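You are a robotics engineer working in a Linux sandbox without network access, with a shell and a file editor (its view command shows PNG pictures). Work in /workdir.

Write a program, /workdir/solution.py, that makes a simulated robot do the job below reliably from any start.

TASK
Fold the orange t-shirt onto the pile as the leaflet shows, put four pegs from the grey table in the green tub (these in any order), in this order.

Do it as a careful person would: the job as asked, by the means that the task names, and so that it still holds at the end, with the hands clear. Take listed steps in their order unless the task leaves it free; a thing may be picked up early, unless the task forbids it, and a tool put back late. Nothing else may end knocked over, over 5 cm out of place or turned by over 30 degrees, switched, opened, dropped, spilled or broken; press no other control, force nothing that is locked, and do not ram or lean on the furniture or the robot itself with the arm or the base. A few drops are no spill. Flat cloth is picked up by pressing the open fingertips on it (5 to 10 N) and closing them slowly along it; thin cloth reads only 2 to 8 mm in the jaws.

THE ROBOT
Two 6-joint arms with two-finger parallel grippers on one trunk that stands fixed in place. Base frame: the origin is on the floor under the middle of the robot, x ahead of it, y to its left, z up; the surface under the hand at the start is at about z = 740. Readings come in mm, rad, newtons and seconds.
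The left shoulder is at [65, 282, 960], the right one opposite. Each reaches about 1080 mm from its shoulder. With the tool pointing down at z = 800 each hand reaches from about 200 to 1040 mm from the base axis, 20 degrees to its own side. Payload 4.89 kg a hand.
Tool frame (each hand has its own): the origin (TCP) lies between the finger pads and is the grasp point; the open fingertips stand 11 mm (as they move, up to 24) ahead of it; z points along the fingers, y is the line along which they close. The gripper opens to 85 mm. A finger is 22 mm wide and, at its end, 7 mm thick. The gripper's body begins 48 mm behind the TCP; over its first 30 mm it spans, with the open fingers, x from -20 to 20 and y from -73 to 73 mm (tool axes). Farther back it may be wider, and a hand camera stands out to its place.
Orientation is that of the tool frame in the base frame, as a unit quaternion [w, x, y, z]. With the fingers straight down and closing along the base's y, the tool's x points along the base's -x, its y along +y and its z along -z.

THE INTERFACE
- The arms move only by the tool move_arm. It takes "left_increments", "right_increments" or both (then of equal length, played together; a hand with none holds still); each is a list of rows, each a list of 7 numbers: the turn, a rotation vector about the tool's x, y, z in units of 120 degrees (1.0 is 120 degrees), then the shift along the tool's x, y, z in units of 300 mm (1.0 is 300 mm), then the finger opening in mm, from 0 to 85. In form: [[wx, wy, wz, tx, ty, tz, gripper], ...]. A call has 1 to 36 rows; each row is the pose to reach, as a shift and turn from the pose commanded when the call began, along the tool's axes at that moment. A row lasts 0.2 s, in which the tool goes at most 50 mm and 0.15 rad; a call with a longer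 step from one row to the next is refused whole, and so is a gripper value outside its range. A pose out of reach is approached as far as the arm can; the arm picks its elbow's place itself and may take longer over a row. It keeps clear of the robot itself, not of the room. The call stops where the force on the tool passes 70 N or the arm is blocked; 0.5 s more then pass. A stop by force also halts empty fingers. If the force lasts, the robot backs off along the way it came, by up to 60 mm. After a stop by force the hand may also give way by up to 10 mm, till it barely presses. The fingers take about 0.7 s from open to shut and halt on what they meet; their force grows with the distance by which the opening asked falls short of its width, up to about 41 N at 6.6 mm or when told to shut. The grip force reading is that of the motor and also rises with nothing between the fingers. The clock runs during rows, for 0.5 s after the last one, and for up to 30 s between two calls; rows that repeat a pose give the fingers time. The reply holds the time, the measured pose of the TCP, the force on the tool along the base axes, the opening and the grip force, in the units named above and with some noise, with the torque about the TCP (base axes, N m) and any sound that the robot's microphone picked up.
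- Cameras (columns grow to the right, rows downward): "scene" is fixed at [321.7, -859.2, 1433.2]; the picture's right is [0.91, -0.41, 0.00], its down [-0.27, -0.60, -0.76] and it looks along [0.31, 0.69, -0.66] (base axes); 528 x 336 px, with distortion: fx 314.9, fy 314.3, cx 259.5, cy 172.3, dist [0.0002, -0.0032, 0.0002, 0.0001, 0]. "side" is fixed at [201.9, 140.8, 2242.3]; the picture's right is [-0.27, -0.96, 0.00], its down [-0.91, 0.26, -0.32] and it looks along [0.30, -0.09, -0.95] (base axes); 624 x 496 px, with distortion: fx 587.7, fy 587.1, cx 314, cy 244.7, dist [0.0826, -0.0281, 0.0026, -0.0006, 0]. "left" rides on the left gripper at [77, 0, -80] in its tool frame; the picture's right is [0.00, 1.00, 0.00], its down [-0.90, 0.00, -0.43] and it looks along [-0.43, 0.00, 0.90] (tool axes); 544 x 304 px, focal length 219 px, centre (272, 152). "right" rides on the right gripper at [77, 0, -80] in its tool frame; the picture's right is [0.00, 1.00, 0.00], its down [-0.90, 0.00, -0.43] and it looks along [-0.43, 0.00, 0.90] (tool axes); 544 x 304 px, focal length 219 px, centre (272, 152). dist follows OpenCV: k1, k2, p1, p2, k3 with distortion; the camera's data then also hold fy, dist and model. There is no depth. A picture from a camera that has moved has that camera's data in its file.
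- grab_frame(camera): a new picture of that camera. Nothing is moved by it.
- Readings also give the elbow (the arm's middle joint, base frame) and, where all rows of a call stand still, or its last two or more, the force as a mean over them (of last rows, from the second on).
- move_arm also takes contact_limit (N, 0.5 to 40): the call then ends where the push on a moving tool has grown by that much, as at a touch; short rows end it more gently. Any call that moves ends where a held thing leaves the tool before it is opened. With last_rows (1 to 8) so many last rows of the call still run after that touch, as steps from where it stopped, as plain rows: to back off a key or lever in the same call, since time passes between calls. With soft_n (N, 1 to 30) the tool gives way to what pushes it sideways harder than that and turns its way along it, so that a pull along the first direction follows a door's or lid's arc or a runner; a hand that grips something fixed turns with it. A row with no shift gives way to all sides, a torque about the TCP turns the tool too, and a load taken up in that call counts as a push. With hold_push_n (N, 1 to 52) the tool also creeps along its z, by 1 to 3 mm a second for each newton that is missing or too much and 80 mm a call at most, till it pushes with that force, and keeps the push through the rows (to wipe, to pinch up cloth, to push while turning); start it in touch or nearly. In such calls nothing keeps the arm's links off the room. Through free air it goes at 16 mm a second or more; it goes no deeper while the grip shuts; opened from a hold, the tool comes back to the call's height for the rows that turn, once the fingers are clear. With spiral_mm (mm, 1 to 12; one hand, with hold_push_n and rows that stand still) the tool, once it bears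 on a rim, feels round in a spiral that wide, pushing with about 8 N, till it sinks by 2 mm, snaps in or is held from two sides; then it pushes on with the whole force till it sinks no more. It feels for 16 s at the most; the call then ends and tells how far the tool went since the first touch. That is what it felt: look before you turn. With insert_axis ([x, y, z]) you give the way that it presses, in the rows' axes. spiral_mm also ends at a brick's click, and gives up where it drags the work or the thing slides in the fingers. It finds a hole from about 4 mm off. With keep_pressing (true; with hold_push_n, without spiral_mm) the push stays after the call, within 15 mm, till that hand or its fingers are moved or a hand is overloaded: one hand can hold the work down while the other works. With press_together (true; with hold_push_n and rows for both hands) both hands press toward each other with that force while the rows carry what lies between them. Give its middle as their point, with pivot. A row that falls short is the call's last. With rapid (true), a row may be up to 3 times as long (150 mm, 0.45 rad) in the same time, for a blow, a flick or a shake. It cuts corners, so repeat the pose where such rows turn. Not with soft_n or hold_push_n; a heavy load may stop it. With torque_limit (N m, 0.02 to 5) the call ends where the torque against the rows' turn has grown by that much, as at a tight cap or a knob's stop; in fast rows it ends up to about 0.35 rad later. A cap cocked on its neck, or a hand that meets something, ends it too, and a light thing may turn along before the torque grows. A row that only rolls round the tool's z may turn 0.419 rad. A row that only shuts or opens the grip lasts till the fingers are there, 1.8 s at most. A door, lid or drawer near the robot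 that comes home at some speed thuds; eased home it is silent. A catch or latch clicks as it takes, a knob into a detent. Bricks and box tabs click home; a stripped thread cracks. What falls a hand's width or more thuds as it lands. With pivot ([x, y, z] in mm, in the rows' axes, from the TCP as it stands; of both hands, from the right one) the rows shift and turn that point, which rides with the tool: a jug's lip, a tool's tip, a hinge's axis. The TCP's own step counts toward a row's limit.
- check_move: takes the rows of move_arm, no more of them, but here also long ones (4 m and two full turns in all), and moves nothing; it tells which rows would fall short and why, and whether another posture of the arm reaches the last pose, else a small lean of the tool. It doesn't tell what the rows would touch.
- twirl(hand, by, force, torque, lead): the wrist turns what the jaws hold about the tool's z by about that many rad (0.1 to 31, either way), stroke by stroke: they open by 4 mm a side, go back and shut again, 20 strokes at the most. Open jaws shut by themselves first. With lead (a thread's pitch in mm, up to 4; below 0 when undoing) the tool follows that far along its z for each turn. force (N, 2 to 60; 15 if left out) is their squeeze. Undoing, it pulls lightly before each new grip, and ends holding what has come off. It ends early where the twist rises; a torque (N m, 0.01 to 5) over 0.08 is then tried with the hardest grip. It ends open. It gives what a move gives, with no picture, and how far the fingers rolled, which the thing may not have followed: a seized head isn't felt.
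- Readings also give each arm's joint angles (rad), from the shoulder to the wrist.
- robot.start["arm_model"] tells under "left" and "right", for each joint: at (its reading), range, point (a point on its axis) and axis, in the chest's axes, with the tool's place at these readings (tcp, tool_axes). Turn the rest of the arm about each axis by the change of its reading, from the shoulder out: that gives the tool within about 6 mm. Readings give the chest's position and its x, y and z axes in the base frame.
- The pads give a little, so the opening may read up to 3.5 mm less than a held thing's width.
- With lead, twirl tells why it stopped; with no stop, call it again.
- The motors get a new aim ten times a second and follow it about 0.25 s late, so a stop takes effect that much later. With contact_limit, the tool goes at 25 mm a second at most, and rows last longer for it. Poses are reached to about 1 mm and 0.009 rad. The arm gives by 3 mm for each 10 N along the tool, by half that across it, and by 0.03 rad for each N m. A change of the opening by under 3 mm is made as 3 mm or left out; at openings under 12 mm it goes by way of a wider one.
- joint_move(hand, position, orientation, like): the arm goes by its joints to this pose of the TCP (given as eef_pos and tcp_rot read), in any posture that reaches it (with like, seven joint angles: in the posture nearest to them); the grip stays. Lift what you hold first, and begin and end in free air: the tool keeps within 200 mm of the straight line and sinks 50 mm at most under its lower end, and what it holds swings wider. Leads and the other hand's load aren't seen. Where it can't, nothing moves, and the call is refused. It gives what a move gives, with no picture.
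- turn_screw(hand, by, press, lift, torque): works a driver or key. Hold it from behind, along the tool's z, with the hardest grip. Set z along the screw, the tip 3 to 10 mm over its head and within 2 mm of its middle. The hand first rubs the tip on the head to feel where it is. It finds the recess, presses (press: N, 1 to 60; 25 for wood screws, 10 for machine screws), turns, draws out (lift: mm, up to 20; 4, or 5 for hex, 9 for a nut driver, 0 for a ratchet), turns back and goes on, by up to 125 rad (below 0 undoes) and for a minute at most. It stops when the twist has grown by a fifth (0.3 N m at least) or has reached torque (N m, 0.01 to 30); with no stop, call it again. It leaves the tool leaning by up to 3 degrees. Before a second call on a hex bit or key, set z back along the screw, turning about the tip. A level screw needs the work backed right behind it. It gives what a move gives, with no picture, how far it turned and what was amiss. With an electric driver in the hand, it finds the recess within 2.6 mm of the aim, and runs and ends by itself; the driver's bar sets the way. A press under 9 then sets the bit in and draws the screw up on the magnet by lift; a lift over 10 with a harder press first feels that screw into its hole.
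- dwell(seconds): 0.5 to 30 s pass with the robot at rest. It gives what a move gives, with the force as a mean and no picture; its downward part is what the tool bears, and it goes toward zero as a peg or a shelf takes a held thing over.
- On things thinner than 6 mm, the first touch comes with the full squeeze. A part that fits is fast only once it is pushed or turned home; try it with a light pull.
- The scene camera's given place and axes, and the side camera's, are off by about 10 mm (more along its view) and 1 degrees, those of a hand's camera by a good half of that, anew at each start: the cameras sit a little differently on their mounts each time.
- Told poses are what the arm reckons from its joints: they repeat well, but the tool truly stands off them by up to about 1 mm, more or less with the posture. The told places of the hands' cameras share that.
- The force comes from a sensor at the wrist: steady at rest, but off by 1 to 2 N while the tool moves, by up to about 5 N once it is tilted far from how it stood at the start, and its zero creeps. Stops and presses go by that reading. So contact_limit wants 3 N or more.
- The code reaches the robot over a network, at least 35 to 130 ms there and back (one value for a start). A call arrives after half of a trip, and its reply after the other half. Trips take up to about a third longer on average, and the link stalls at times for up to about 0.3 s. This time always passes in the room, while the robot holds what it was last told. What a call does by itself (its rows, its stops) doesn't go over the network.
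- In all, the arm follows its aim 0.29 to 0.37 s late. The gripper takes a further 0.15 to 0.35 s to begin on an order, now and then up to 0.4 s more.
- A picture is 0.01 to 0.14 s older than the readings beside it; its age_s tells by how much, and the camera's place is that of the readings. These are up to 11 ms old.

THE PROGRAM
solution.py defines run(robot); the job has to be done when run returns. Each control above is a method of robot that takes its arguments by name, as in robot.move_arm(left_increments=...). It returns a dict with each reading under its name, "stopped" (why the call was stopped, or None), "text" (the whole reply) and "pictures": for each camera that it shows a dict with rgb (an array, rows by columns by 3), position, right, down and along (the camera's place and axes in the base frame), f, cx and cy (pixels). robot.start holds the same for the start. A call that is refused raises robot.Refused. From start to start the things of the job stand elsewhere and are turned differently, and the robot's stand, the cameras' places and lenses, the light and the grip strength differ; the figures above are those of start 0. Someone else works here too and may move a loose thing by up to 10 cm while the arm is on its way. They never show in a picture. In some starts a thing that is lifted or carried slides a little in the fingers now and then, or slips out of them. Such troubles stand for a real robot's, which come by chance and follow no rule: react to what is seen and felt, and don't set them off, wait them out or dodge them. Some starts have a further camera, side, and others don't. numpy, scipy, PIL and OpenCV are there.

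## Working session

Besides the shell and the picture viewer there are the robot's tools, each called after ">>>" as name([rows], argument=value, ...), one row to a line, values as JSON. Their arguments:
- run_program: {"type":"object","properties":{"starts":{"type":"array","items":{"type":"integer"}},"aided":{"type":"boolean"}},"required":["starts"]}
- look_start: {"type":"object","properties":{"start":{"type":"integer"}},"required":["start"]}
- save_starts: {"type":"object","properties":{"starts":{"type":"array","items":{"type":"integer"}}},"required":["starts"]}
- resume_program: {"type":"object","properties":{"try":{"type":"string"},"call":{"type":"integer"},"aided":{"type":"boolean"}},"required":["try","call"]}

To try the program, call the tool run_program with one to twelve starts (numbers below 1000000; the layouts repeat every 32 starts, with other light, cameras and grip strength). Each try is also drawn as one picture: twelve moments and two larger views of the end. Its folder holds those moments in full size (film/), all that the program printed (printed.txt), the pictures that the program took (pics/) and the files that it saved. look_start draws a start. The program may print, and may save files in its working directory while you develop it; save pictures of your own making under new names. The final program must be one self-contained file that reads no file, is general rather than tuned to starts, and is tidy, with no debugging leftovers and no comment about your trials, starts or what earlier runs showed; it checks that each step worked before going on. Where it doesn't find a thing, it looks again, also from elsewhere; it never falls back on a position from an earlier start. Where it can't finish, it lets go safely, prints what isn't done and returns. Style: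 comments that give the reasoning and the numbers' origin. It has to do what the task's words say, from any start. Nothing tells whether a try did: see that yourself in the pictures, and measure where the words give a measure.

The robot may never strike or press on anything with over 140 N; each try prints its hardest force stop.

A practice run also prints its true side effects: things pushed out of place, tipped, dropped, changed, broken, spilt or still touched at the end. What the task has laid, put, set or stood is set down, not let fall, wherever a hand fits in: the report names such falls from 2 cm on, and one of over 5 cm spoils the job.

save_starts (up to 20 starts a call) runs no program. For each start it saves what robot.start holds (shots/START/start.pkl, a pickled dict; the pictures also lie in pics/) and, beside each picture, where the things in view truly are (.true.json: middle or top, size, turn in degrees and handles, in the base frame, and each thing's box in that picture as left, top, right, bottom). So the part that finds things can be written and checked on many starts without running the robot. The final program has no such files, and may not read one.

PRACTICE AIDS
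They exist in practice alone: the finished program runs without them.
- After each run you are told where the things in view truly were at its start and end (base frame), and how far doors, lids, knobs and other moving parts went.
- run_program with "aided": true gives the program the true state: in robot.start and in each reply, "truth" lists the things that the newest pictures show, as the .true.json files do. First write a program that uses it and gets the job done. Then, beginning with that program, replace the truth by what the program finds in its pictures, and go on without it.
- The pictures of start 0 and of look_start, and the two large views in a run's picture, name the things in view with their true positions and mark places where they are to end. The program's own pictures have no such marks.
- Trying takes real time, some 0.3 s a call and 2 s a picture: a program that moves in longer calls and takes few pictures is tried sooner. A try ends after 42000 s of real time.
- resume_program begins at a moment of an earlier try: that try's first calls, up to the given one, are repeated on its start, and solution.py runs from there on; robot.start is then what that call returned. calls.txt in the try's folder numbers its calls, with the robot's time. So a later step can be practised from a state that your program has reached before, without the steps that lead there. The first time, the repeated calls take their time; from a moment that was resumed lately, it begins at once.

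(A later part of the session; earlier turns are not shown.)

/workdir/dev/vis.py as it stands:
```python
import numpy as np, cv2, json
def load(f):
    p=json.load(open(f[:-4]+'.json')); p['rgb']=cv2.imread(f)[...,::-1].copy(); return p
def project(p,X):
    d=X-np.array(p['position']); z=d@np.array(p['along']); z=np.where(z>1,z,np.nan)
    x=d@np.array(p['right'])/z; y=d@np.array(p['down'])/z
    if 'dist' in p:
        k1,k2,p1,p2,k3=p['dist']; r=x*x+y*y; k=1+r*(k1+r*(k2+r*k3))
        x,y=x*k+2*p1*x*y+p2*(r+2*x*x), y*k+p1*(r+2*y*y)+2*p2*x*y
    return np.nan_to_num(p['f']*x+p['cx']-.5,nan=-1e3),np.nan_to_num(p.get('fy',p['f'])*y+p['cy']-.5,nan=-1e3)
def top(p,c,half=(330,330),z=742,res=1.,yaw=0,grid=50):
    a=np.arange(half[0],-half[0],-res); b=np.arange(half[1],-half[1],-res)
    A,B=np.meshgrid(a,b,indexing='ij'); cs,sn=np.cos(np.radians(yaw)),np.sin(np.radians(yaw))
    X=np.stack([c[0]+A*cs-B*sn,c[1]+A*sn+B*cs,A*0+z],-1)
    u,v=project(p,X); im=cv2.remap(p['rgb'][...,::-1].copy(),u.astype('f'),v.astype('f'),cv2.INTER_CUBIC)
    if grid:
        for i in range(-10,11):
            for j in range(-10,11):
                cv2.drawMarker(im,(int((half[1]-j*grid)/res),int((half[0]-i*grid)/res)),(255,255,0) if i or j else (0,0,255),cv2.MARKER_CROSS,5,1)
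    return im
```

View /tmp/a.png

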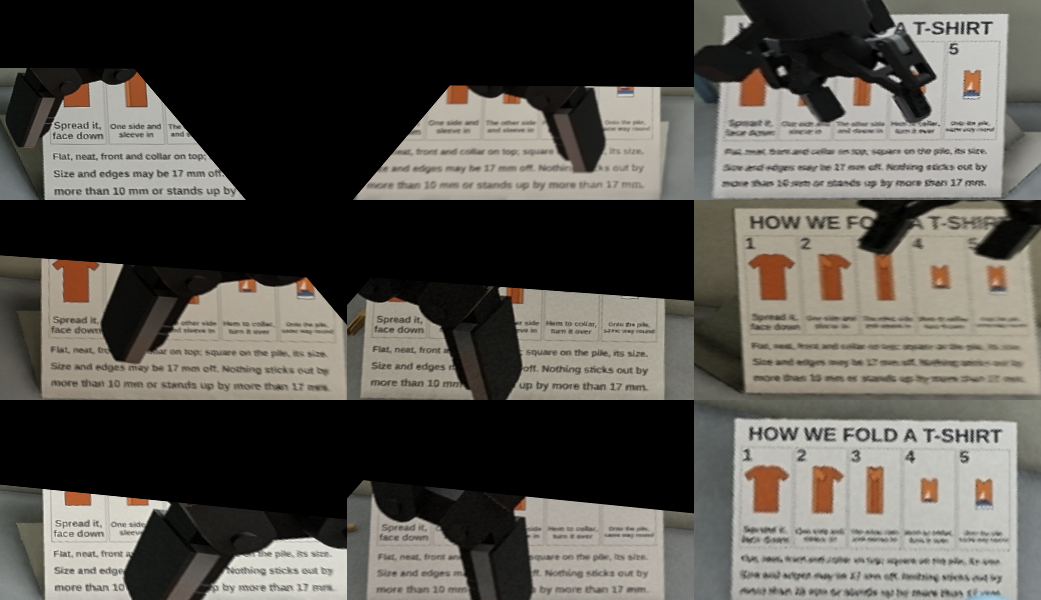

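```bash
cd /workdir; ls; ls src dev runs | head -100; cat src/a_base.py
```

```text
dev
pics
runs
shots
solution.py
src
start0
dev:
dry.py
e1.py
e2.py
e3.py
e4.py
e5.py
e6.py
e7.py
kin.py
lib.py
lib2.py
mont.py
tile.py
tops.py
truth.py
vis.py

runs:
003_start3
004_start12
004_start3
004_start4
004_start8
005_start1
005_start13
005_start17
005_start19
005_start2
005_start20
005_start22
005_start25
005_start29
005_start3
005_start6
005_start8
006_start13
006_start17
006_start19
006_start2
006_start20
006_start22
006_start25
006_start27
006_start28
006_start29
006_start6
006_start8
007_start2
008_start2
009_start1
009_start10
009_start11
009_start13
009_start15
009_start19
009_start21
009_start23
009_start25
009_start3
009_start6
009_start8

src:
a_base.py
b_see.py
"""Fold the orange t-shirt onto the pile as the leaflet shows, then put the pegs in the tub.

Lengths are in mm and angles in degrees. Every place is measured in pictures just before it is
used; the constants are sizes of the robot and of the things, not places.
"""
import itertools

import cv2
import numpy as np
from scipy.optimize import least_squares
from scipy.spatial.transform import Rotation

HANDS = ("left", "right")
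SIDE = {"left": 1, "right": -1}
TABLE = 740.0
UP = np.array([0.0, 0.0, 1.0])


class Trouble(Exception):
    """A step did not work out."""


# ------------------------------------------------------------------------------------ geometry

def vec(*values):
    return np.array(values, float)


def unit(v):
    return v / np.linalg.norm(v)


def turn(axis, degrees):
    return Rotation.from_rotvec(unit(axis) * np.radians(degrees)).as_matrix()


def heading(v):
    return np.degrees(np.arctan2(v[1], v[0]))


class Frame:
    """A place on the table with a direction: a runs along u, b to the left, z up from the top."""

    def __init__(self, origin, yaw):
        self.origin, self.yaw = vec(origin[0], origin[1], TABLE), yaw
        self.axes = turn(UP, yaw)
        self.u, self.v = self.axes[:, 0], self.axes[:, 1]

    def at(self, a, b, z=0.0):
        return self.origin + np.stack(np.broadcast_arrays(a, b, z), -1) @ self.axes.T

    def local(self, points):
        return (points - self.origin) @ self.axes

    def moved(self, a=0.0, b=0.0, yaw=0.0):
        return Frame(self.at(a, b), (self.yaw + yaw + 180) % 360 - 180)


def mirrored(half):
    """The whole outline, counter-clockwise, from its left half listed with falling a."""
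    return np.array(half + [(a, -b) for a, b in half[::-1] if b], float)


def rim_points(outline, step):
    """Points about `step` apart along an outline, and the outward normals there."""
    points, normals = [], []
    for p, q in zip(outline, np.roll(outline, -1, axis=0)):
        count = int(round(np.linalg.norm(q - p) / step))
        for k in range(count):
            points.append(p + (q - p) * (k + 0.5) / count)
            normals.append(unit(q - p)[::-1] * (1, -1))
    return np.array(points), np.array(normals)


# The spread shirt as measured in pictures from above, a from the hem: back of the neck, collar
# tip, neck base, shoulder, upper sleeve, its tip, lower end of the cuff, armpit, hem corner.
SHIRT = mirrored([(433, 0), (436, 30), (448, 53), (436, 66), (409, 135), (382, 190), (341, 260),
                  (246, 204), (262, 166), (0, 166)])
PILE = mirrored([(99, 0), (102, 30), (114, 53), (102, 66), (90, 94), (-114, 94)])
```

```bash
cd /workdir; cat src/b_see.py
```

```text
# -------------------------------------------------------------------------------------- seeing

class View:
    """One picture with its camera. `mount` (turn vector, shift) corrects the told camera place."""

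    def __init__(self, picture, on_hand, mount=None):
        self.picture, self.on_hand = picture, on_hand
        self.remount(np.zeros(6) if mount is None else mount)
        rgb = cv2.GaussianBlur(np.asarray(picture["rgb"], np.float32), (0, 0), 0.6) + 6
        # The grey table fills much of every picture and tells the camera's colour cast.
        tint = rgb / rgb.mean(2, keepdims=True)
        grey = (np.abs(tint - 1).max(2) < 0.13) & (rgb.mean(2) > 70)
        if grey.mean() > 0.03:
            rgb /= np.median(tint[grey], 0)
        r, g, b = np.moveaxis(rgb / (rgb.mean(2, keepdims=True) + 10), 2, 0)
        # Each score is about 1 on its thing and about 0 on the table.
        self.score = {"orange": (r - g) / 0.47,
                      "blue": np.minimum(b - g, g - r) / 0.24,
                      "green": np.minimum(g - r, g - b) / 0.42,
                      "wood": np.minimum((r - b) / 0.40, (g - b) / 0.22)}

    def remount(self, mount):
        told = np.array([self.picture[k] for k in ("right", "down", "along")], float).T
        self.axes = told @ Rotation.from_rotvec(mount[:3]).as_matrix()
        self.place = np.array(self.picture["position"], float) + told @ mount[3:]
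        self.tool_axes = told @ CAMERA_AXES.T
        self.tcp = np.array(self.picture["position"], float) - self.tool_axes @ CAMERA

    def pixels(self, points):
        p = self.picture
        x, y, z = np.moveaxis((points - self.place) @ self.axes, -1, 0)
        x, y = np.where(z > 1, (x, y) / np.maximum(z, 1), 9.0).clip(-2, 2)
        if p.get("dist") is not None:
            k1, k2, p1, p2, k3 = p["dist"]
            r = x * x + y * y
            x, y = (x * k + 2 * p1 * x * y + p2 * (r + 2 * x * x),
                    y * k + 2 * p2 * x * y + p1 * (r + 2 * y * y))
        return p["f"] * x + p["cx"] - 0.5, (p.get("fy") or p["f"]) * y + p["cy"] - 0.5

    def sample(self, colour, points, opening=85):
        """The colour's score at points (rows, columns, 3); NaN where the camera can't see."""
        u, v = self.pixels(points)
        value = cv2.remap(self.score[colour], u.astype("f"), v.astype("f"), cv2.INTER_LINEAR,
                          borderMode=cv2.BORDER_CONSTANT, borderValue=np.nan)
        if self.on_hand:
            # Where the line of sight passes the level of the fingertips, the fingers (22 mm wide)
            # and their links hide what lies outside the opening; 7 mm are allowed for the mount.
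            eye = (self.place - self.tcp) @ self.tool_axes
            ray = (points - self.place) @ self.tool_axes
            hit = eye + ray * ((fingertip(opening) - eye[2]) / np.maximum(ray[..., 2:], 1))
            value[(hit[..., 0] < 11 + 7) & (np.abs(hit[..., 1]) > opening / 2 - 7)] = np.nan
        return value


def seen(views, colour, points):
    """The least score among the views: what stands high is cut down to its footprint."""
    return np.fmin.reduce([view.sample(colour, points) for view in views])


def edges(views, colour, points, normals, span):
    """How far along each normal (within `span`) the colour ends; NaN where that isn't seen."""
    steps = np.arange(-span, span + 1.0)
    value = seen(views, colour, points[:, None] + normals[:, None] * steps[:, None])
    found = np.full(len(points), np.nan)
    for i, row in enumerate(value):
        ends = np.flatnonzero((row[:-1] >= 0.5) & (row[1:] < 0.5))
        if len(ends):
            k = ends[-1]
            found[i] = steps[k] + (row[k] - 0.5) / (row[k] - row[k + 1])
    return found


def patches(views, colour, z, step=3.0, level=0.5):
    """The patches of a colour at height z over all that the arms reach, largest first, each as
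    the list of its grid points."""
    grid = np.stack(np.meshgrid(np.arange(150, 1250, step), np.arange(-1000, 1000, step),
                                TABLE + z, indexing="ij"), -1)[:, :, 0]
    mask = (seen(views, colour, grid) > level).astype(np.uint8)
    found = []
    for contour in cv2.findContours(mask, cv2.RETR_EXTERNAL, cv2.CHAIN_APPROX_SIMPLE)[0]:
        if cv2.contourArea(contour) * step ** 2 > 300:
            found.append(grid[cv2.drawContours(mask * 0, [contour], -1, 1, -1) > 0])
    return sorted(found, key=len, reverse=True)


def cover(outline, frame, points):
    """The share of the points that lie within the outline placed at `frame`."""
    shape = outline.astype("f")
    return np.mean([cv2.pointPolygonTest(shape, (float(a), float(b)), False) >= 0
                    for a, b, _ in frame.local(points)])


def place_outline(outline, patch):
    """Rough frame of a known outline: on the patch's middle, turned to cover most of it."""
    moments = cv2.moments(outline.astype("f"))
    middle = moments["m10"] / moments["m00"]
    frames = [Frame(patch.mean(0), yaw).moved(-middle) for yaw in range(-180, 180, 6)]
    some = patch[::len(patch) // 700 + 1]
    return max(frames, key=lambda frame: cover(outline, frame, some))


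def outline_offsets(views, colour, outline, frame, z, span):
    """Rim points of the outline at `frame`, their normals, and how far off the seen edge is."""
    rim, normal = rim_points(outline, 12)
    points, normals = frame.at(*rim.T, z), normal @ frame.axes[:, :2].T
    return points, normals, edges(views, colour, points, normals, span)


def fit_outline(views, colour, outline, frame, z):
    """Moves `frame` onto the seen edges. Also gives the share of the rim that fits to 8 mm."""
    for span in (40, 20, 12):
        points, normals, off = outline_offsets(views, colour, outline, frame, z, span)
        ok = np.isfinite(off)
        if ok.sum() < 15:
            return frame, 0.0
        lever = np.cross(points - frame.origin, normals)[:, 2] * np.pi / 180
        effect = np.c_[normals @ frame.u, normals @ frame.v, lever][ok]
        fit = least_squares(lambda x: effect @ x - off[ok], np.zeros(3), loss="soft_l1", f_scale=2)
        frame = frame.moved(*fit.x)
    return frame, np.sum(np.abs(fit.fun) < 8) / len(off)


def calibrate(shots, frame):
    """Finds how each hand's camera sits on its mount, from (hand, view) pairs of the spread shirt.

    The told places are off by some 5 mm and half a degree, too much for pinching an edge. The
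    outline must come to lie at one place in all views, whose heights and turns differ.
    """
    x = np.zeros(15)
    mounts = {"left": x[3:9], "right": x[9:]}
    for span in (30, 12, 8):
        rays = []
        for hand, view in shots:
            points, normals, off = outline_offsets([view], "orange", SHIRT, frame, 1.5, span)
            ok = np.isfinite(off)
            sight = (points[ok] + normals[ok] * off[ok, None] - view.place) @ view.axes
            rays.append((hand, view, sight, frame.local(points[ok]), normals[ok] @ frame.axes))

        def misses(x):
            moved, out = frame.moved(*x[:3]), [x[3:] / np.tile(np.repeat([0.01, 5], 3), 2)]
            for hand, view, sight, rim, normal in rays:
                view.remount(x[3:9] if hand == "left" else x[9:])
                ray = sight @ view.axes.T
                hit = view.place + ray * (TABLE + 1.5 - view.place[2]) / ray[:, 2:]
                out.append(np.sum((moved.local(hit) - rim) * normal, 1) / 1.5)
            return np.concatenate(out)

        x = least_squares(misses, x, loss="soft_l1", x_scale="jac").x
        misses(x)
        frame, x[:3] = frame.moved(*x[:3]), 0
    return frame, {"left": x[3:9], "right": x[9:]}
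```

```bash
cd /workdir; cat dev/lib.py; cat dev/lib2.py
```

```text
import numpy as np, cv2, time
from scipy.spatial.transform import Rotation as Rot, Slerp
HANDS=('left','right')
TABLE=740.0
DOWN=np.array([[-1.,0,0],[0,1,0],[0,0,-1]])
def rz(a): return Rot.from_euler('z',a,degrees=True).as_matrix()
def rax(ax,a):
    ax=np.asarray(ax,float); return Rot.from_rotvec(ax/np.linalg.norm(ax)*np.radians(a)).as_matrix()
def V(*a): return np.array(a,float)
def qmat(q): return Rot.from_quat([q[1],q[2],q[3],q[0]]).as_matrix()
class Rig:
    def __init__(s,robot):
        s.robot=robot; s.last=robot.start; s.pose={}; s.grip={}; s.n=0
        for h in HANDS:
            s.sync(h); w=s.last[h+'_grip_width']; s.grip[h]=min(85.,w) if w>12 else 0.
        s.t0=time.time()
    def meas(s,h): return V(*s.last[h+'_eef_pos']),qmat(s.last[h+'_tcp_rot'])
    def sync(s,h): s.pose[h]=s.meas(h)
    def rows(s,h,path):
        p0,R0=s.pose[h]; out=[]
        for p,R,g in path:
            w=Rot.from_matrix(R0.T@R).as_rotvec()/np.radians(120); t=R0.T@(p-p0)/300
            out.append([*map(float,w),*map(float,t),float(np.clip(g,0,85))])
        return out
    def play(s,paths,tag='',**kw):
        n=max(len(p) for p in paths.values())
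        paths={h:list(p)+[p[-1]]*(n-len(p)) for h,p in paths.items()}
        k=-(-n//36); size=-(-n//k)
        for i in range(0,n,size):
            t=time.time(); ts=s.last['t']
            r=s.robot.move_arm(**{h+'_increments':s.rows(h,p[i:i+size]) for h,p in paths.items()},**kw)
            s.last=r
            for h,p in paths.items():
                e=p[i:i+size][-1]; s.pose[h]=(e[0],e[1]); s.grip[h]=e[2]
                if r['stopped'] or 'hold_push_n' in kw or np.linalg.norm(s.meas(h)[0]-e[0])>6: s.sync(h)
            s.n+=1
            if tag.startswith("pinch") or r["stopped"] or "out of reach" in r["text"]: print(f"[{tag}]", *[f"{h[0]} w{r[h+'_grip_width']} g{r[h+'_finger_force']}" for h in paths], r['stopped'] or '',flush=True)
            extra=[l for l in r['text'].split('\n') if not l.startswith(('t:','left_','right_','chest','left joints','right joints'))]
            if extra: print("   ",str(extra)[:150])
            if r['stopped']: break
        return s.last
    def go(s,targets,speed=200,turn=35,**kw):
        """targets: hand -> list of (p,R,g) way points (None keeps)"""
        targets={h:(t if isinstance(t,list) else [t]) for h,t in targets.items()}
        cur={h:(*s.pose[h],s.grip[h]) for h in targets}; paths={h:[] for h in targets}
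        for i in range(max(len(t) for t in targets.values())):
            nxt={}
            n=1
            for h,t in targets.items():
                e=t[min(i,len(t)-1)]; e=[c if x is None else x for x,c in zip(e,cur[h])]; nxt[h]=e
                a=np.degrees(Rot.from_matrix(cur[h][1].T@e[1]).magnitude())
                n=max(n,int(np.ceil(np.linalg.norm(e[0]-cur[h][0])/(speed*.2)-1e-6)),int(np.ceil(a/(turn*.2)-1e-6)))
            for h in targets:
                c,e=cur[h],nxt[h]; w=Rot.from_matrix(c[1].T@e[1]).as_rotvec()
                for k in range(1,n+1):
                    f=k/n; paths[h].append((c[0]+(e[0]-c[0])*f,c[1]@Rot.from_rotvec(w*f).as_matrix(),c[2]+(e[2]-c[2])*f))
            cur=nxt
        return s.play(paths,**kw)
    def snap(s,*cams):
        out=[]
        for c in cams:
            r=s.robot.grab_frame(camera=c); out.append(r['pictures'][c]); s.pic=r
        return out
    def shirt(s):
        for r in (getattr(s,'pic',{}),s.last,s.robot.start):
            for t in r.get('truth',[]) or []:
                if isinstance(t,dict) and t['name']=='orange t-shirt': return t

class Frame:
    def __init__(s,o,yaw):
        s.o=V(o[0],o[1],TABLE); s.yaw=yaw; s.M=rz(yaw); s.u=s.M[:,0]; s.v=s.M[:,1]
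    def P(s,a,b,z): return s.o+s.M@V(a,b,z)
    def R(s,yaw=0,lean=None):
        """lean: (du,dv) degrees by which the hand's back leans toward +u,+v"""
        R=rz(yaw)@DOWN
        if lean is not None and np.hypot(*lean)>0: R=rax([-lean[1],lean[0],0],np.hypot(*lean))@R
        return s.M@R
def look_pose(F,a,b,h,yaw=0):
    R=F.R(yaw)@rax([0,1,0],12)
    return F.P(a,b,h)-R@V(77,0,-80),R,85
def truth_of(r,name):
    return [x for x in r['truth'] if x['name']==name]
def true_frame(r):
    c=np.array(truth_of(r,'orange t-shirt')[0]['own_corners']); hem=(c[0]+c[1])/2; top=(c[2]+c[3])/2
    return Frame(hem,np.degrees(np.arctan2(*(top-hem)[1::-1])))
def pinch(g,spots,w=30,force=7,z=27,rows=5,hover=70):
    """spots: hand -> (p on table, R)"""
    up=lambda p,h:V(p[0],p[1],TABLE+h)
    g.go({h:[(up(p,hover),R,w),(up(p,z+8),R,w),(up(p,z),R,w)] for h,(p,R) in spots.items()},speed=230,turn=40,tag='approach')
    return g.go({h:[(None,None,w)]*3+[(None,None,x) for x in np.linspace(w,0,rows+1)[1:]] for h in spots},hold_push_n=force,tag='pinch')
KEYS={(574.7, 304.2, 1059.6): 0, (580.3, 167.7, 1059.1): 1, (672.7, 409.3, 1076.4): 2, (647.3, 310.6, 1021.6): 3, (612.8, 358.8, 1011.3): 4, (636.8, 289.9, 988.5): 5, (647.8, 295.7, 985.9): 6, (589.2, 308.3, 1005.5): 7, (585.4, 240.5, 987.2): 8, (616.3, 404.7, 987.6): 9, (557.0, 243.9, 1057.3): 10, (560.0, -16.1, 1050.4): 11, (656.9, 285.1, 1027.9): 12, (641.3, 320.1, 1062.6): 13, (656.9, 316.1, 1008.1): 14, (545.0, 256.9, 1065.8): 15, (667.6, 342.9, 997.8): 16, (638.0, 276.7, 1041.3): 17, (516.6, 217.6, 994.2): 18, (525.1, 195.2, 1077.9): 19, (547.4, 301.1, 1062.6): 20, (598.6, 236.4, 1029.5): 21, (631.2, 357.1, 992.4): 22, (543.8, 326.2, 1038.3): 23, (642.4, 373.8, 1066.0): 24, (576.2, 356.9, 1008.3): 25, (587.7, 279.5, 1012.9): 26, (617.5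, 354.8, 1069.9): 27, (523.9, 474.8, 1077.4): 28, (586.7, 328.2, 1009.3): 29, (567.4, 359.3, 1080.8): 30, (643.0, 350.6, 1077.5): 31}
UP=V(0,0,1)
def arm_points(h,p,R):
    """analytic posture; returns (spare reach, capsules)"""
    s=1 if h=='left' else -1; base=V(60,420*s,960); z=R[:,2]; W=p-242*z; d=W-base
    r=np.hypot(d[0],d[1]); q=np.arctan2(d[1],d[0])+s*np.arcsin(min(1,134/r))
    e=V(np.cos(q),np.sin(q),0); n=V(-e[1],e[0],0); a5=np.cross(z,n); a5/=np.linalg.norm(a5); n=n*s
    w2=W-100*a5; x,y=(w2-base)@e,w2[2]-base[2]; L=np.hypot(x,y); spare=817-L; L=min(L,816.9)
    t=np.arctan2(y,x)+np.arccos(np.clip((425**2+L*L-392**2)/(2*425*L),-1,1)); el=base+425*(e*np.cos(t)+UP*np.sin(t)); w1=w2+127*n
    caps=[(base-138*n,el-138*n,56),(el-150*n,el-20*n,60),(el-7*n,w1,42),(w1+15*n,w2,44),(w2-15*a5,W,44),(W-15*z,p-100*z,44),
          (p-65*z-45*R[:,1],p-65*z+45*R[:,1],26),(p-80*z,p-85*z+77*R[:,0],24),(p-60*z,p+10*z,18)]
    return spare,caps
def clearance(A,B):
    t=np.linspace(0,1,12)[:,None]
    f=lambda C:(np.vstack([a+(b-a)*t for a,b,_ in C]),np.repeat([r for *_,r in C],len(t)))
    (P,r),(Q,s)=f(A),f(B)
    return (np.linalg.norm(P[:,None]-Q[None],axis=2)-r[:,None]-s[None]).min()
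def hand_R(h,out,lean=0,back=0):
    """closing along out (unit, horizontal); hand's back leans toward out by lean"""
    y=np.array(out,float); x=np.cross(y,-UP)
    want=V(-1,0.6 if h=='left' else -0.6,0)
    if x@want<0: x,y=-x,-y
    R=np.stack([x,y,-UP],1)
    return rax(np.cross(UP,out),lean)@R
def reach(h,tip,R):
    for k in range(0,40,2):
        Q=rax([0,-1,0],k)@R if k else R
        if arm_points(h,tip-24*Q[:,2],Q)[0]>8: break
    return tip-24*Q[:,2],Q
def edge_pinch(g,spots,pv):
    """spots: hand -> (point on the edge, outward direction)"""
    inner,outer,tilt=pv; w=inner-outer; way={}; shut={}
    for h,(e,out) in spots.items():
        c=e-out*(inner+outer)/2; c[2]=TABLE; R=hand_R(h,out,tilt)
        way[h]=[(*reach(h,c+UP*z,R),w) for z in (50,9,1)]
    g.go(way,speed=230,turn=40,tag='approach')
    for h,(e,out) in spots.items():
        p,R=g.pose[h]
        shut[h]=[(p,R,w)]*2+[(p-out*(w-x)/2,R,x) for x in np.linspace(w,0,7)[1:]]+[(p-out*w/2,R,0)]*2
    return g.play(shut,hold_push_n=7,tag='pinch')
def release(g,outs,w=36):
    way={}
    for h,out in outs.items():
        p,R=g.pose[h]; y=R[:,1]*np.sign(R[:,1]@out); lift=max(0,-y[2])*w/2
        q=p+y*w/2+UP*2*lift
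        way[h]=[(p+(q-p)*f,R,w) for f in (.1,.3,.6,1)]+[(*reach(h,q+24*R[:,2]+UP*d+out*min(d,25),rax(np.cross(UP,out),-d*.22)@R),w) for d in (8,18,30,45,60,75,90)]
    g.go(way,speed=240,turn=42,tag='release')
def look(g,F,a,h=480):
    g.go({'left':(V(480,480,1040),F.R(0),85),'right':(V(480,-480,1040),F.R(0),85)},speed=240,turn=40)
    g.go({'left':look_pose(F,a,0,h)},speed=240,turn=40,tag='look'); g.snap('left')
    t=truth_of(g.pic,'orange t-shirt')[0]; print('top',t['top_z']); 
    g.go({'left':(V(480,480,1040),F.R(0),85)},speed=240,turn=40)
    return t

def ext(w): return 11+57.15*(np.sqrt(1-((w/2-5.5)/57.15)**2)-.762)
def scoop(g,spots,inner,w,lean,force=7,hover=50):
    way={}; shut={}; sn,cs=np.sin(np.radians(lean)),np.cos(np.radians(lean))
    def pose(h,x,z):
        e,out=spots[h]; c=e-out*inner+out*x/2*cs; c[2]=TABLE+(x/2+7)*sn+z
        p,R=reach(h,c,hand_R(h,out,lean)); return p+(24-ext(x))*R[:,2],R,x
    g.go({h:[pose(h,w,z) for z in (hover,9,1)] for h in spots},speed=230,turn=40,tag='approach')
    return g.play({h:[pose(h,x,1) for x in [w,w,*np.linspace(w,0,9)[1:],0,0]] for h in spots},hold_push_n=force,tag='pinch')
def reach(h,tip,R):
    d=V(60,420 if h=='left' else -420,0)-tip; d[2]=0
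    for k in range(0,70,2):
        Q=rax(np.cross(UP,d),k)@R if k else R
        if arm_points(h,tip-24*Q[:,2],Q)[0]>8: break
    return tip-24*Q[:,2],Q
def wipe_off(g,outs,w=26,run=38,dz=0):
    way={}
    for h,out in outs.items():
        p,R=g.pose[h]; y=R[:,1]*np.sign(R[:,1]@out); tip=p+24*R[:,2]; lean=np.degrees(np.arcsin(max(0,-y[2])))
        def at(x,l,d,z):
            Q=rax(np.cross(UP,out),l-lean)@R; yy=Q[:,1]*np.sign(Q[:,1]@out)
            return tip+out*d+UP*z+yy*x/2+UP*max(0,-yy[2])*x*.7-24*Q[:,2],Q,w
        way[h]=[at(w*f,lean,0,0) for f in (.1,.3,.6,1)]+[at(w,max(0,lean-8*k),run*k/5,dz) for k in range(1,6)]
        way[h]+=[at(w,0,run+d,z) for d,z in ((6,10),(12,40),(12,80))]
    g.go(way,speed=240,turn=42,tag='release')
def reach(h,tip,R):
    d=V(60,420 if h=='left' else -420,0)-tip; d[2]=0
    for k in range(0,70,2):
        Q=rax(np.cross(UP,d),k)@R if k else R
        if arm_points(h,tip-24*Q[:,2],Q)[0]>20: break
    return tip-24*Q[:,2],Q
```

```bash
cd /workdir; for f in e4 e6 e7 dry truth tops tile; do echo "### $f"; cat dev/$f.py; done; cat /tmp/hand.py; cat /tmp/t2.py
```

```text
### e4
PV={1:(24,-5,3),2:(28,-4,3),3:(32,2,0),4:(33,5,0),5:(24,-6,0),6:(20,-4,4)}
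VAR={28:(1,'two'),2:(2,'two'),6:(3,'two'),8:(4,'two'),13:(5,'two'),19:(6,'two'),29:(1,'sleeve'),17:(2,'sleeve'),22:(3,'sleeve'),25:(1,'corner'),20:(2,'corner'),27:(4,'corner')}
def hand_R(h,out,lean=0,back=0):
    """closing along out (unit, horizontal); hand's back leans toward out by lean"""
    y=np.array(out,float); x=np.cross(y,-UP)
    want=V(-1,0.6 if h=='left' else -0.6,0)
    if x@want<0: x,y=-x,-y
    R=np.stack([x,y,-UP],1)
    return rax(np.cross(UP,out),lean)@R
def reach(h,tip,R):
    for k in range(0,40,2):
        Q=rax([0,-1,0],k)@R if k else R
        if arm_points(h,tip-24*Q[:,2],Q)[0]>8: break
    return tip-24*Q[:,2],Q
def edge_pinch(g,spots,pv):
    """spots: hand -> (point on the edge, outward direction)"""
    inner,outer,tilt=pv; w=inner-outer; way={}; shut={}
    for h,(e,out) in spots.items():
        c=e-out*(inner+outer)/2; c[2]=TABLE; R=hand_R(h,out,tilt)
        way[h]=[(*reach(h,c+UP*z,R),w) for z in (50,9,1)]
    g.go(way,speed=230,turn=40,tag='approach')
    for h,(e,out) in spots.items():
        p,R=g.pose[h]
        shut[h]=[(p,R,w)]*2+[(p-out*(w-x)/2,R,x) for x in np.linspace(w,0,7)[1:]]+[(p-out*w/2,R,0)]*2
    return g.play(shut,hold_push_n=7,tag='pinch')
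def release(g,outs,w=36):
    way={}
    for h,out in outs.items():
        p,R=g.pose[h]; y=R[:,1]*np.sign(R[:,1]@out); lift=max(0,-y[2])*w/2
        q=p+y*w/2+UP*2*lift
        way[h]=[(p+(q-p)*f,R,w) for f in (.1,.3,.6,1)]+[(*reach(h,q+24*R[:,2]+UP*d+out*min(d,25),rax(np.cross(UP,out),-d*.22)@R),w) for d in (8,18,30,45,60,75,90)]
    g.go(way,speed=240,turn=42,tag='release')
def look(g,F,a,h=480):
    g.go({'left':(V(480,480,1040),F.R(0),85),'right':(V(480,-480,1040),F.R(0),85)},speed=240,turn=40)
    g.go({'left':look_pose(F,a,0,h)},speed=240,turn=40,tag='look'); g.snap('left')
    t=truth_of(g.pic,'orange t-shirt')[0]; print('top',t['top_z']); 
    g.go({'left':(V(480,480,1040),F.R(0),85)},speed=240,turn=40)
    return t
def run(robot):
    g=Rig(robot); F=true_frame(robot.start); P=F.P
    k=KEYS[tuple(robot.start['left_eef_pos'])]; pv,mode=VAR[k]; pv=PV[pv]; print(k,pv,mode); inner=pv[0]
    b=153; S={'left':1,'right':-1}
    edge_pinch(g,{h:(P(0,S[h]*b,0),-F.u) for h in HANDS},pv)
    R0={h:hand_R(h,-F.u) for h in HANDS}
    def at(h,a,z,t=0): return (*reach(h,P(a,S[h]*b,z),rax(F.v,t)@R0[h]),0)
    e=425-inner
    g.go({h:[at(h,130,130),at(h,260,310),at(h,250,440),at(h,-20,440),at(h,200,210),at(h,e-40,35,15),at(h,e,6,20)] for h in HANDS},speed=240,tag='flip')
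    release(g,{h:F.u for h in HANDS}); g.snap('left','right')
    t=look(g,F,130); c=np.array(t['own_corners']); n=np.array(t['neck']); d=(c[0]+c[1])/2-n
    G=Frame(n,np.degrees(np.arctan2(d[1],d[0]))); P=G.P; print('length',np.hypot(d[0],d[1]))
    if t['lies_open']<.9: return
    loc=lambda p:G.M.T@(p-G.o)
    for s in (1,-1):
        tips=[loc(p) for p in c[2:]]; tip=max(tips,key=lambda p:p[1]*s); tip[2]=0
        hb=max(loc(p)[1]*s for p in c[:2])
        d=V(.485,.875*s,0); cu=V(.875,-.485*s,0)
        sl=(tip+cu*13,d); co=(V(375,s*hb,0),V(0,s,0))
        own,other=('left','right') if s>0 else ('right','left')
        moves={'two':[{own:co,other:sl}],'sleeve':[{own:sl},{own:co}],'corner':[{own:co},{own:sl}]}[mode]
        for m in moves:
            g.go({h:(P(*e[:2],200),hand_R(h,G.M@o),40) if False else (*reach(h,P(*e[:2],120),hand_R(h,G.M@o)),40) for h,(e,o) in m.items()},speed=240,turn=40)
            edge_pinch(g,{h:(P(*e),G.M@o) for h,(e,o) in m.items()},pv)
            way={}; outs={}
            for h,(e,o) in m.items():
                x=e-o*inner; bi=x[1]*s; be=198-bi; cb=(bi+be)/2; r=(bi-be)/2; R=hand_R(h,G.M@o); way[h]=[]
                ang=np.degrees(np.arctan2(o[0],abs(o[1]))); o2=G.M@V(o[0],-o[1],0); outs[h]=o2
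                for f in np.linspace(0,1,11)[1:]:
                    th=np.pi*f; Q=rax(np.cross(UP,o2),40*f)@rz(s*2*ang*f)@R
                    way[h].append((*reach(h,P(x[0],s*(cb+r*np.cos(th)),2+.8*r*np.sin(th)+11*f),Q),0))
            g.go(way,speed=200,turn=42,tag='fold'); g.snap(*m,'side')
            release(g,outs)
            g.go({h:(g.pose[h][0]+V(-50,0,60),hand_R(h,outs[h]),None) for h in m},speed=240,turn=42)
            look(g,G,130,420)
### e6
PILE=(420,-458,-9)
def run(robot):
    g=Rig(robot); g.snap('side'); t=truth_of(g.pic,'orange t-shirt')[0]
    c=np.array(t['own_corners']); n=np.array(t['neck']); d=(c[0]+c[1])/2-n; L=np.hypot(d[0],d[1])
    G=Frame(n,np.degrees(np.arctan2(d[1],d[0]))); P=G.P
    S={'left':1,'right':-1}; b=68
    g.go({h:(*reach(h,P(L,S[h]*b,120),hand_R(h,G.u)),40) for h in HANDS},speed=240,turn=40)
    scoop(g,{h:(P(L,S[h]*b,0),G.u) for h in HANDS},28,34,5)
    ai=L-28; ae=2*216-ai+24; way={h:[] for h in HANDS}
    for f in np.linspace(0,1,13)[1:]:
        th=np.pi*f
        for h in HANDS: way[h].append((*reach(h,P((ai+ae)/2+(ai-ae)/2*np.cos(th),S[h]*b,2+.7*(ai-ae)/2*np.sin(th)+12*f),hand_R(h,G.u,-35*f)),0))
    g.go(way,speed=220,turn=42,tag='fold')
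    wipe_off(g,{h:-G.u for h in HANDS}); g.snap('left')
    t=look(g,G,80,330); print(t)
    A=np.mean(sorted((V(*c)-G.o)@G.u for c in t['corners'])[2:])+4; b=70
    g.go({h:(*reach(h,P(A,S[h]*b,120),hand_R(h,G.u)),45) for h in HANDS},speed=240,turn=40)
    scoop(g,{h:(P(A,S[h]*b,0),G.u) for h in HANDS},30,42,12,hover=60); g.snap('right')
    Q=Frame(PILE[:2],PILE[2]); top=42
    def at(h,F,a,z,lean): return (*reach(h,F.P(a,S[h]*b,z),hand_R(h,F.u,lean)),0)
    g.go({h:[at(h,G,170,40,12),at(h,G,130,130,8),at(h,G,60,200,0),at(h,G,50,280,0)] for h in HANDS},speed=200,tag='lift'); g.snap('right','scene')
    g.go({h:[at(h,Q,165,280,0),at(h,Q,165,top+180,0),at(h,Q,60,top+125,0),at(h,Q,-40,top+55,0),at(h,Q,-88,top+12,0)] for h in HANDS},speed=200,tag='lay'); g.snap('right','left','scene')
    wipe_off(g,{h:-Q.u for h in HANDS},w=30,dz=2)
    g.go({'left':(V(480,100,1040),G.R(0),85)},speed=240,turn=40)
    g.go({'right':look_pose(Q,0,0,330)},speed=240,turn=40); g.snap('right','scene'); print(truth_of(g.pic,'orange t-shirt'))
### e7
VAR={1:'A',10:'A',25:'A', 3:'B',23:'B',19:'B', 6:'C',13:'C',21:'C', 8:'D',11:'D',15:'D'}
def run(robot):
    g=Rig(robot); F=true_frame(robot.start); P=F.P
    k=KEYS[tuple(robot.start['left_eef_pos'])]; mode=VAR[k]; print(k,mode); S={'left':1,'right':-1}
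    for a,b,hh,yaw in ((130,200,480,0),(200,240,340,-90),(30,170,260,-45)):
        g.go({h:look_pose(F,a,S[h]*b,hh,S[h]*yaw) for h in HANDS},speed=240,turn=42); g.snap(*HANDS)
    b=140 if mode=='B' else 153; db={10:-25,23:-18,15:35,8:-20}.get(k,0)
    g.go({h:(*reach(h,P(12,S[h]*b,60),hand_R(h,-F.u,3)),32) for h in HANDS},speed=240,turn=42); g.snap(*HANDS)
    scoop(g,{h:(P(0,S[h]*b,0),-F.u) for h in HANDS},28,32,3)
    def at(h,a,z,t=0,db=0): return (*reach(h,P(a,S[h]*b+db,z),hand_R(h,F.u,t)),0)
    H=475; e=420-28+10
    if mode in 'ABD': g.go({h:[at(h,165,200),at(h,330,370),at(h,330,H)] for h in HANDS},speed=240,tag='flip')
    if mode=='C': g.go({h:[at(h,20,60),at(h,-20,240),at(h,150,290),at(h,380,300),at(h,380,H)] for h in HANDS},speed=240,tag='flip')
    if mode=='D': g.go({h:[at(h,-20,H,0,db),at(h,200,230,0,db)] for h in HANDS},speed=640,turn=100,rapid=True,tag='flip')
    else: g.go({h:[at(h,-20,H,0,db)] for h in HANDS},speed=240,tag='flip'); g.snap('scene')
    g.go({h:[at(h,200,230,0,db),at(h,e-40,35,15,db),at(h,e,6,20,db)] for h in HANDS},speed=240,tag='flip')
    release(g,{h:F.u for h in HANDS})
    g.go({h:look_pose(F,130,S[h]*200,480) for h in HANDS},speed=240,turn=42); g.snap(*HANDS)
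    t=truth_of(g.pic,'orange t-shirt')[0]; print(t['top_z'],t['own_corners'],t['neck'])
    p=max(truth_of(g.pic,'folded t-shirt'),key=lambda t:t['centre'][2]); Q=Frame(p['centre'],p['yaw']+90)
    g.go({'right':look_pose(Q,-40,0,340)},speed=240,turn=42); g.snap('right')
### dry
"""kinematic dry run: checks row limits, reach and clearance"""
import sys,pickle,io,contextlib; sys.path.insert(0,'/workdir'); sys.path.insert(0,'/workdir/dev')
import numpy as np
from scipy.spatial.transform import Rotation as Rot
import solution as S, lib
from truth import truth
class Fake:
    def __init__(s,i):
        s.start=pickle.load(open(f'/workdir/shots/{i}/start.pkl','rb')); s.start['truth']=truth(i)['truth']; s.r=dict(s.start); s.n=0; s.worst=(999,0); s.sp=(999,0); s.rows=0
        t=[dict(x) for x in s.start['truth']]; F=lib.true_frame(s.start)
        for x in t:
            if x['name']=='orange t-shirt': x['own_corners']=[F.P(428,166,2),F.P(428,-166,2),F.P(83,-253,2),F.P(83,253,2)]; x['neck']=F.P(-5,0,2)
        s.r['truth']=t
    def move_arm(s,left_increments=None,right_increments=None,**kw):
        s.n+=1; paths={}
        for h,rows in (('left',left_increments),('right',right_increments)):
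            p0,R0=np.array(s.r[h+'_eef_pos']),lib.qmat(s.r[h+'_tcp_rot']); paths[h]=[(p0,R0)]
            for r in rows or []:
                p=p0+R0@np.array(r[3:6])*300; R=R0@Rot.from_rotvec(np.array(r[:3])*np.radians(120)).as_matrix()
                assert np.linalg.norm(p-paths[h][-1][0])<=50.01*(3 if kw.get('rapid') else 1) and Rot.from_matrix(R.T@paths[h][-1][1]).magnitude()<=.1501*(3 if kw.get('rapid') else 1),(s.n,h,'step')
                paths[h].append((p,R))
            if rows:
                assert len(rows)<=36
                q=Rot.from_matrix(R).as_quat(); s.r[h+'_eef_pos']=list(p); s.r[h+'_tcp_rot']=[q[3],*q[:3]]; s.r[h+'_grip_width']=max(3,r[6])
        n=max(map(len,paths.values())); s.rows+=n+1.5
        for k in range(n):
            a,b=[lib.arm_points(h,*paths[h][min(k,len(paths[h])-1)]) for h in lib.HANDS]
            s.worst=min(s.worst,(round(lib.clearance(a[1],b[1])),s.n)); s.sp=min(s.sp,(round(min(a[0],b[0])),s.n))
        return dict(s.r)
    def grab_frame(s,camera): return dict(s.r)
for i in map(int,sys.argv[1:]):
    f=Fake(i)
    with contextlib.redirect_stdout(io.StringIO()): S.run(f)
    print(i,'calls',f.n,'time',round(f.rows*.2),'clear',f.worst,'spare',f.sp)
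### truth
import json,glob
def truth(i):
    th={}
    for f in glob.glob(f'/workdir/shots/{i}/pics/*.true.json'):
        for t in json.load(open(f))['things']:
            if 'top' not in t: th[(t['name'],tuple(t['centre']))]=t
    return {'truth':list(th.values())}
### tops
import sys,glob,os; sys.path.insert(0,'dev')
from vis import *
from truth import truth
# usage: tops.py out run cam idx starts...
out,run,cam,idx=sys.argv[1],sys.argv[2],sys.argv[3],int(sys.argv[4]); ims=[]
for s in sys.argv[5:]:
    f=sorted(glob.glob(f'runs/{run}_start{s}/pics/*_{cam}.png'))[idx]; p=load(f)
    c=[t for t in truth(int(s)%32)['truth'] if t['name']=='orange t-shirt'][0]['centre']; im=top(p,(c[0]-20,c[1]),(270,300),res=1.7,grid=0)
    cv2.putText(im,s,(5,20),0,.7,(0,255,255),2); ims.append(im)
while len(ims)%4: ims.append(ims[0]*0)
cv2.imwrite(out,np.vstack([np.hstack(ims[i:i+4]) for i in range(0,len(ims),4)]))
### tile
import sys,cv2,numpy as np,os
out=sys.argv[1]; cols=int(sys.argv[2]); w=int(sys.argv[3]); ims=[]
for f in sys.argv[4:]:
    im=cv2.imread(f); s=w/im.shape[1]; im=cv2.resize(im,None,fx=s,fy=s,interpolation=cv2.INTER_CUBIC if s>1 else cv2.INTER_AREA)[:,:w]
    cv2.putText(im,'/'.join(f.split('/')[-3::2])[:-4],(5,16),0,.5,(0,255,255),1); ims.append(im)
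rows=[]
for i in range(0,len(ims),cols):
    r=ims[i:i+cols]; h=max(a.shape[0] for a in r); row=np.zeros((h,w*cols,3),np.uint8)
    for j,a in enumerate(r): row[:a.shape[0],j*w:j*w+a.shape[1]]=a
    rows.append(row)
cv2.imwrite(out,np.vstack(rows))
CAMERA = vec(77, 0, -80)
CAMERA_AXES = np.array([[0, 1, 0], [-0.902, 0, -0.432], [-0.432, 0, 0.902]]).T
def fingertip(w): return 11+57.15*(np.sqrt(1-((w/2-5.5)/57.15)**2)-.762)
import sys,glob,time,pickle; sys.path[:0]=['dev','/tmp']
from m import *
from vis import load
from truth import truth
import lib
M=pickle.load(open('/tmp/mounts.pkl','rb')); R=[]; ims=[]
for i in (1,10,25,3,23,19,6,13,21,8,15):
    T=truth(i); p=max(lib.truth_of(T,'folded t-shirt'),key=lambda t:t['centre'][2]); Q=Frame(p['centre'],p['yaw']+90)
    v=View(load(sorted(glob.glob(f'runs/009_start{i}/pics/*_right.png'))[-1]),True,M[i]['right'])
    top=[View(load(sorted(glob.glob(f'runs/009_start{i}/pics/*_{h}.png'))[1]),True,M[i][h]) for h in HANDS]
    out=[]
    for vs in ([v],top):
        f=place_outline(PILE,patches(vs,'blue',34)[0]); f,q=fit_outline(vs,'blue',PILE,f,34); out+=[np.round(Q.local(f.origin)[:2],1),round(f.yaw-Q.yaw,1),round(q,2)]
    R.append(outline_offsets([v],'blue',PILE,Q,34,25)[2])
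    t=lib.truth_of(T,'green tub')[0]; g=patches(top,'green',55); g=min(g[:3],key=lambda g:np.linalg.norm(g.mean(0)-t['centre'])); r=cv2.minAreaRect(g[:,:2].astype('f'))
    print(i,*out,'tub',np.round(np.array(r[0])-t['centre'][:2]),np.round(r[1]),round((r[2]-t['yaw']+45)%90-45))
R=np.array(R); rim=rim_points(PILE,12)[0]
print(' '.join(f'({a:.0f},{b:.0f}){np.nanmedian(r):.1f}' for (a,b),r in zip(rim,R.T))); print(np.nanmedian(np.nanstd(R,0)))
```

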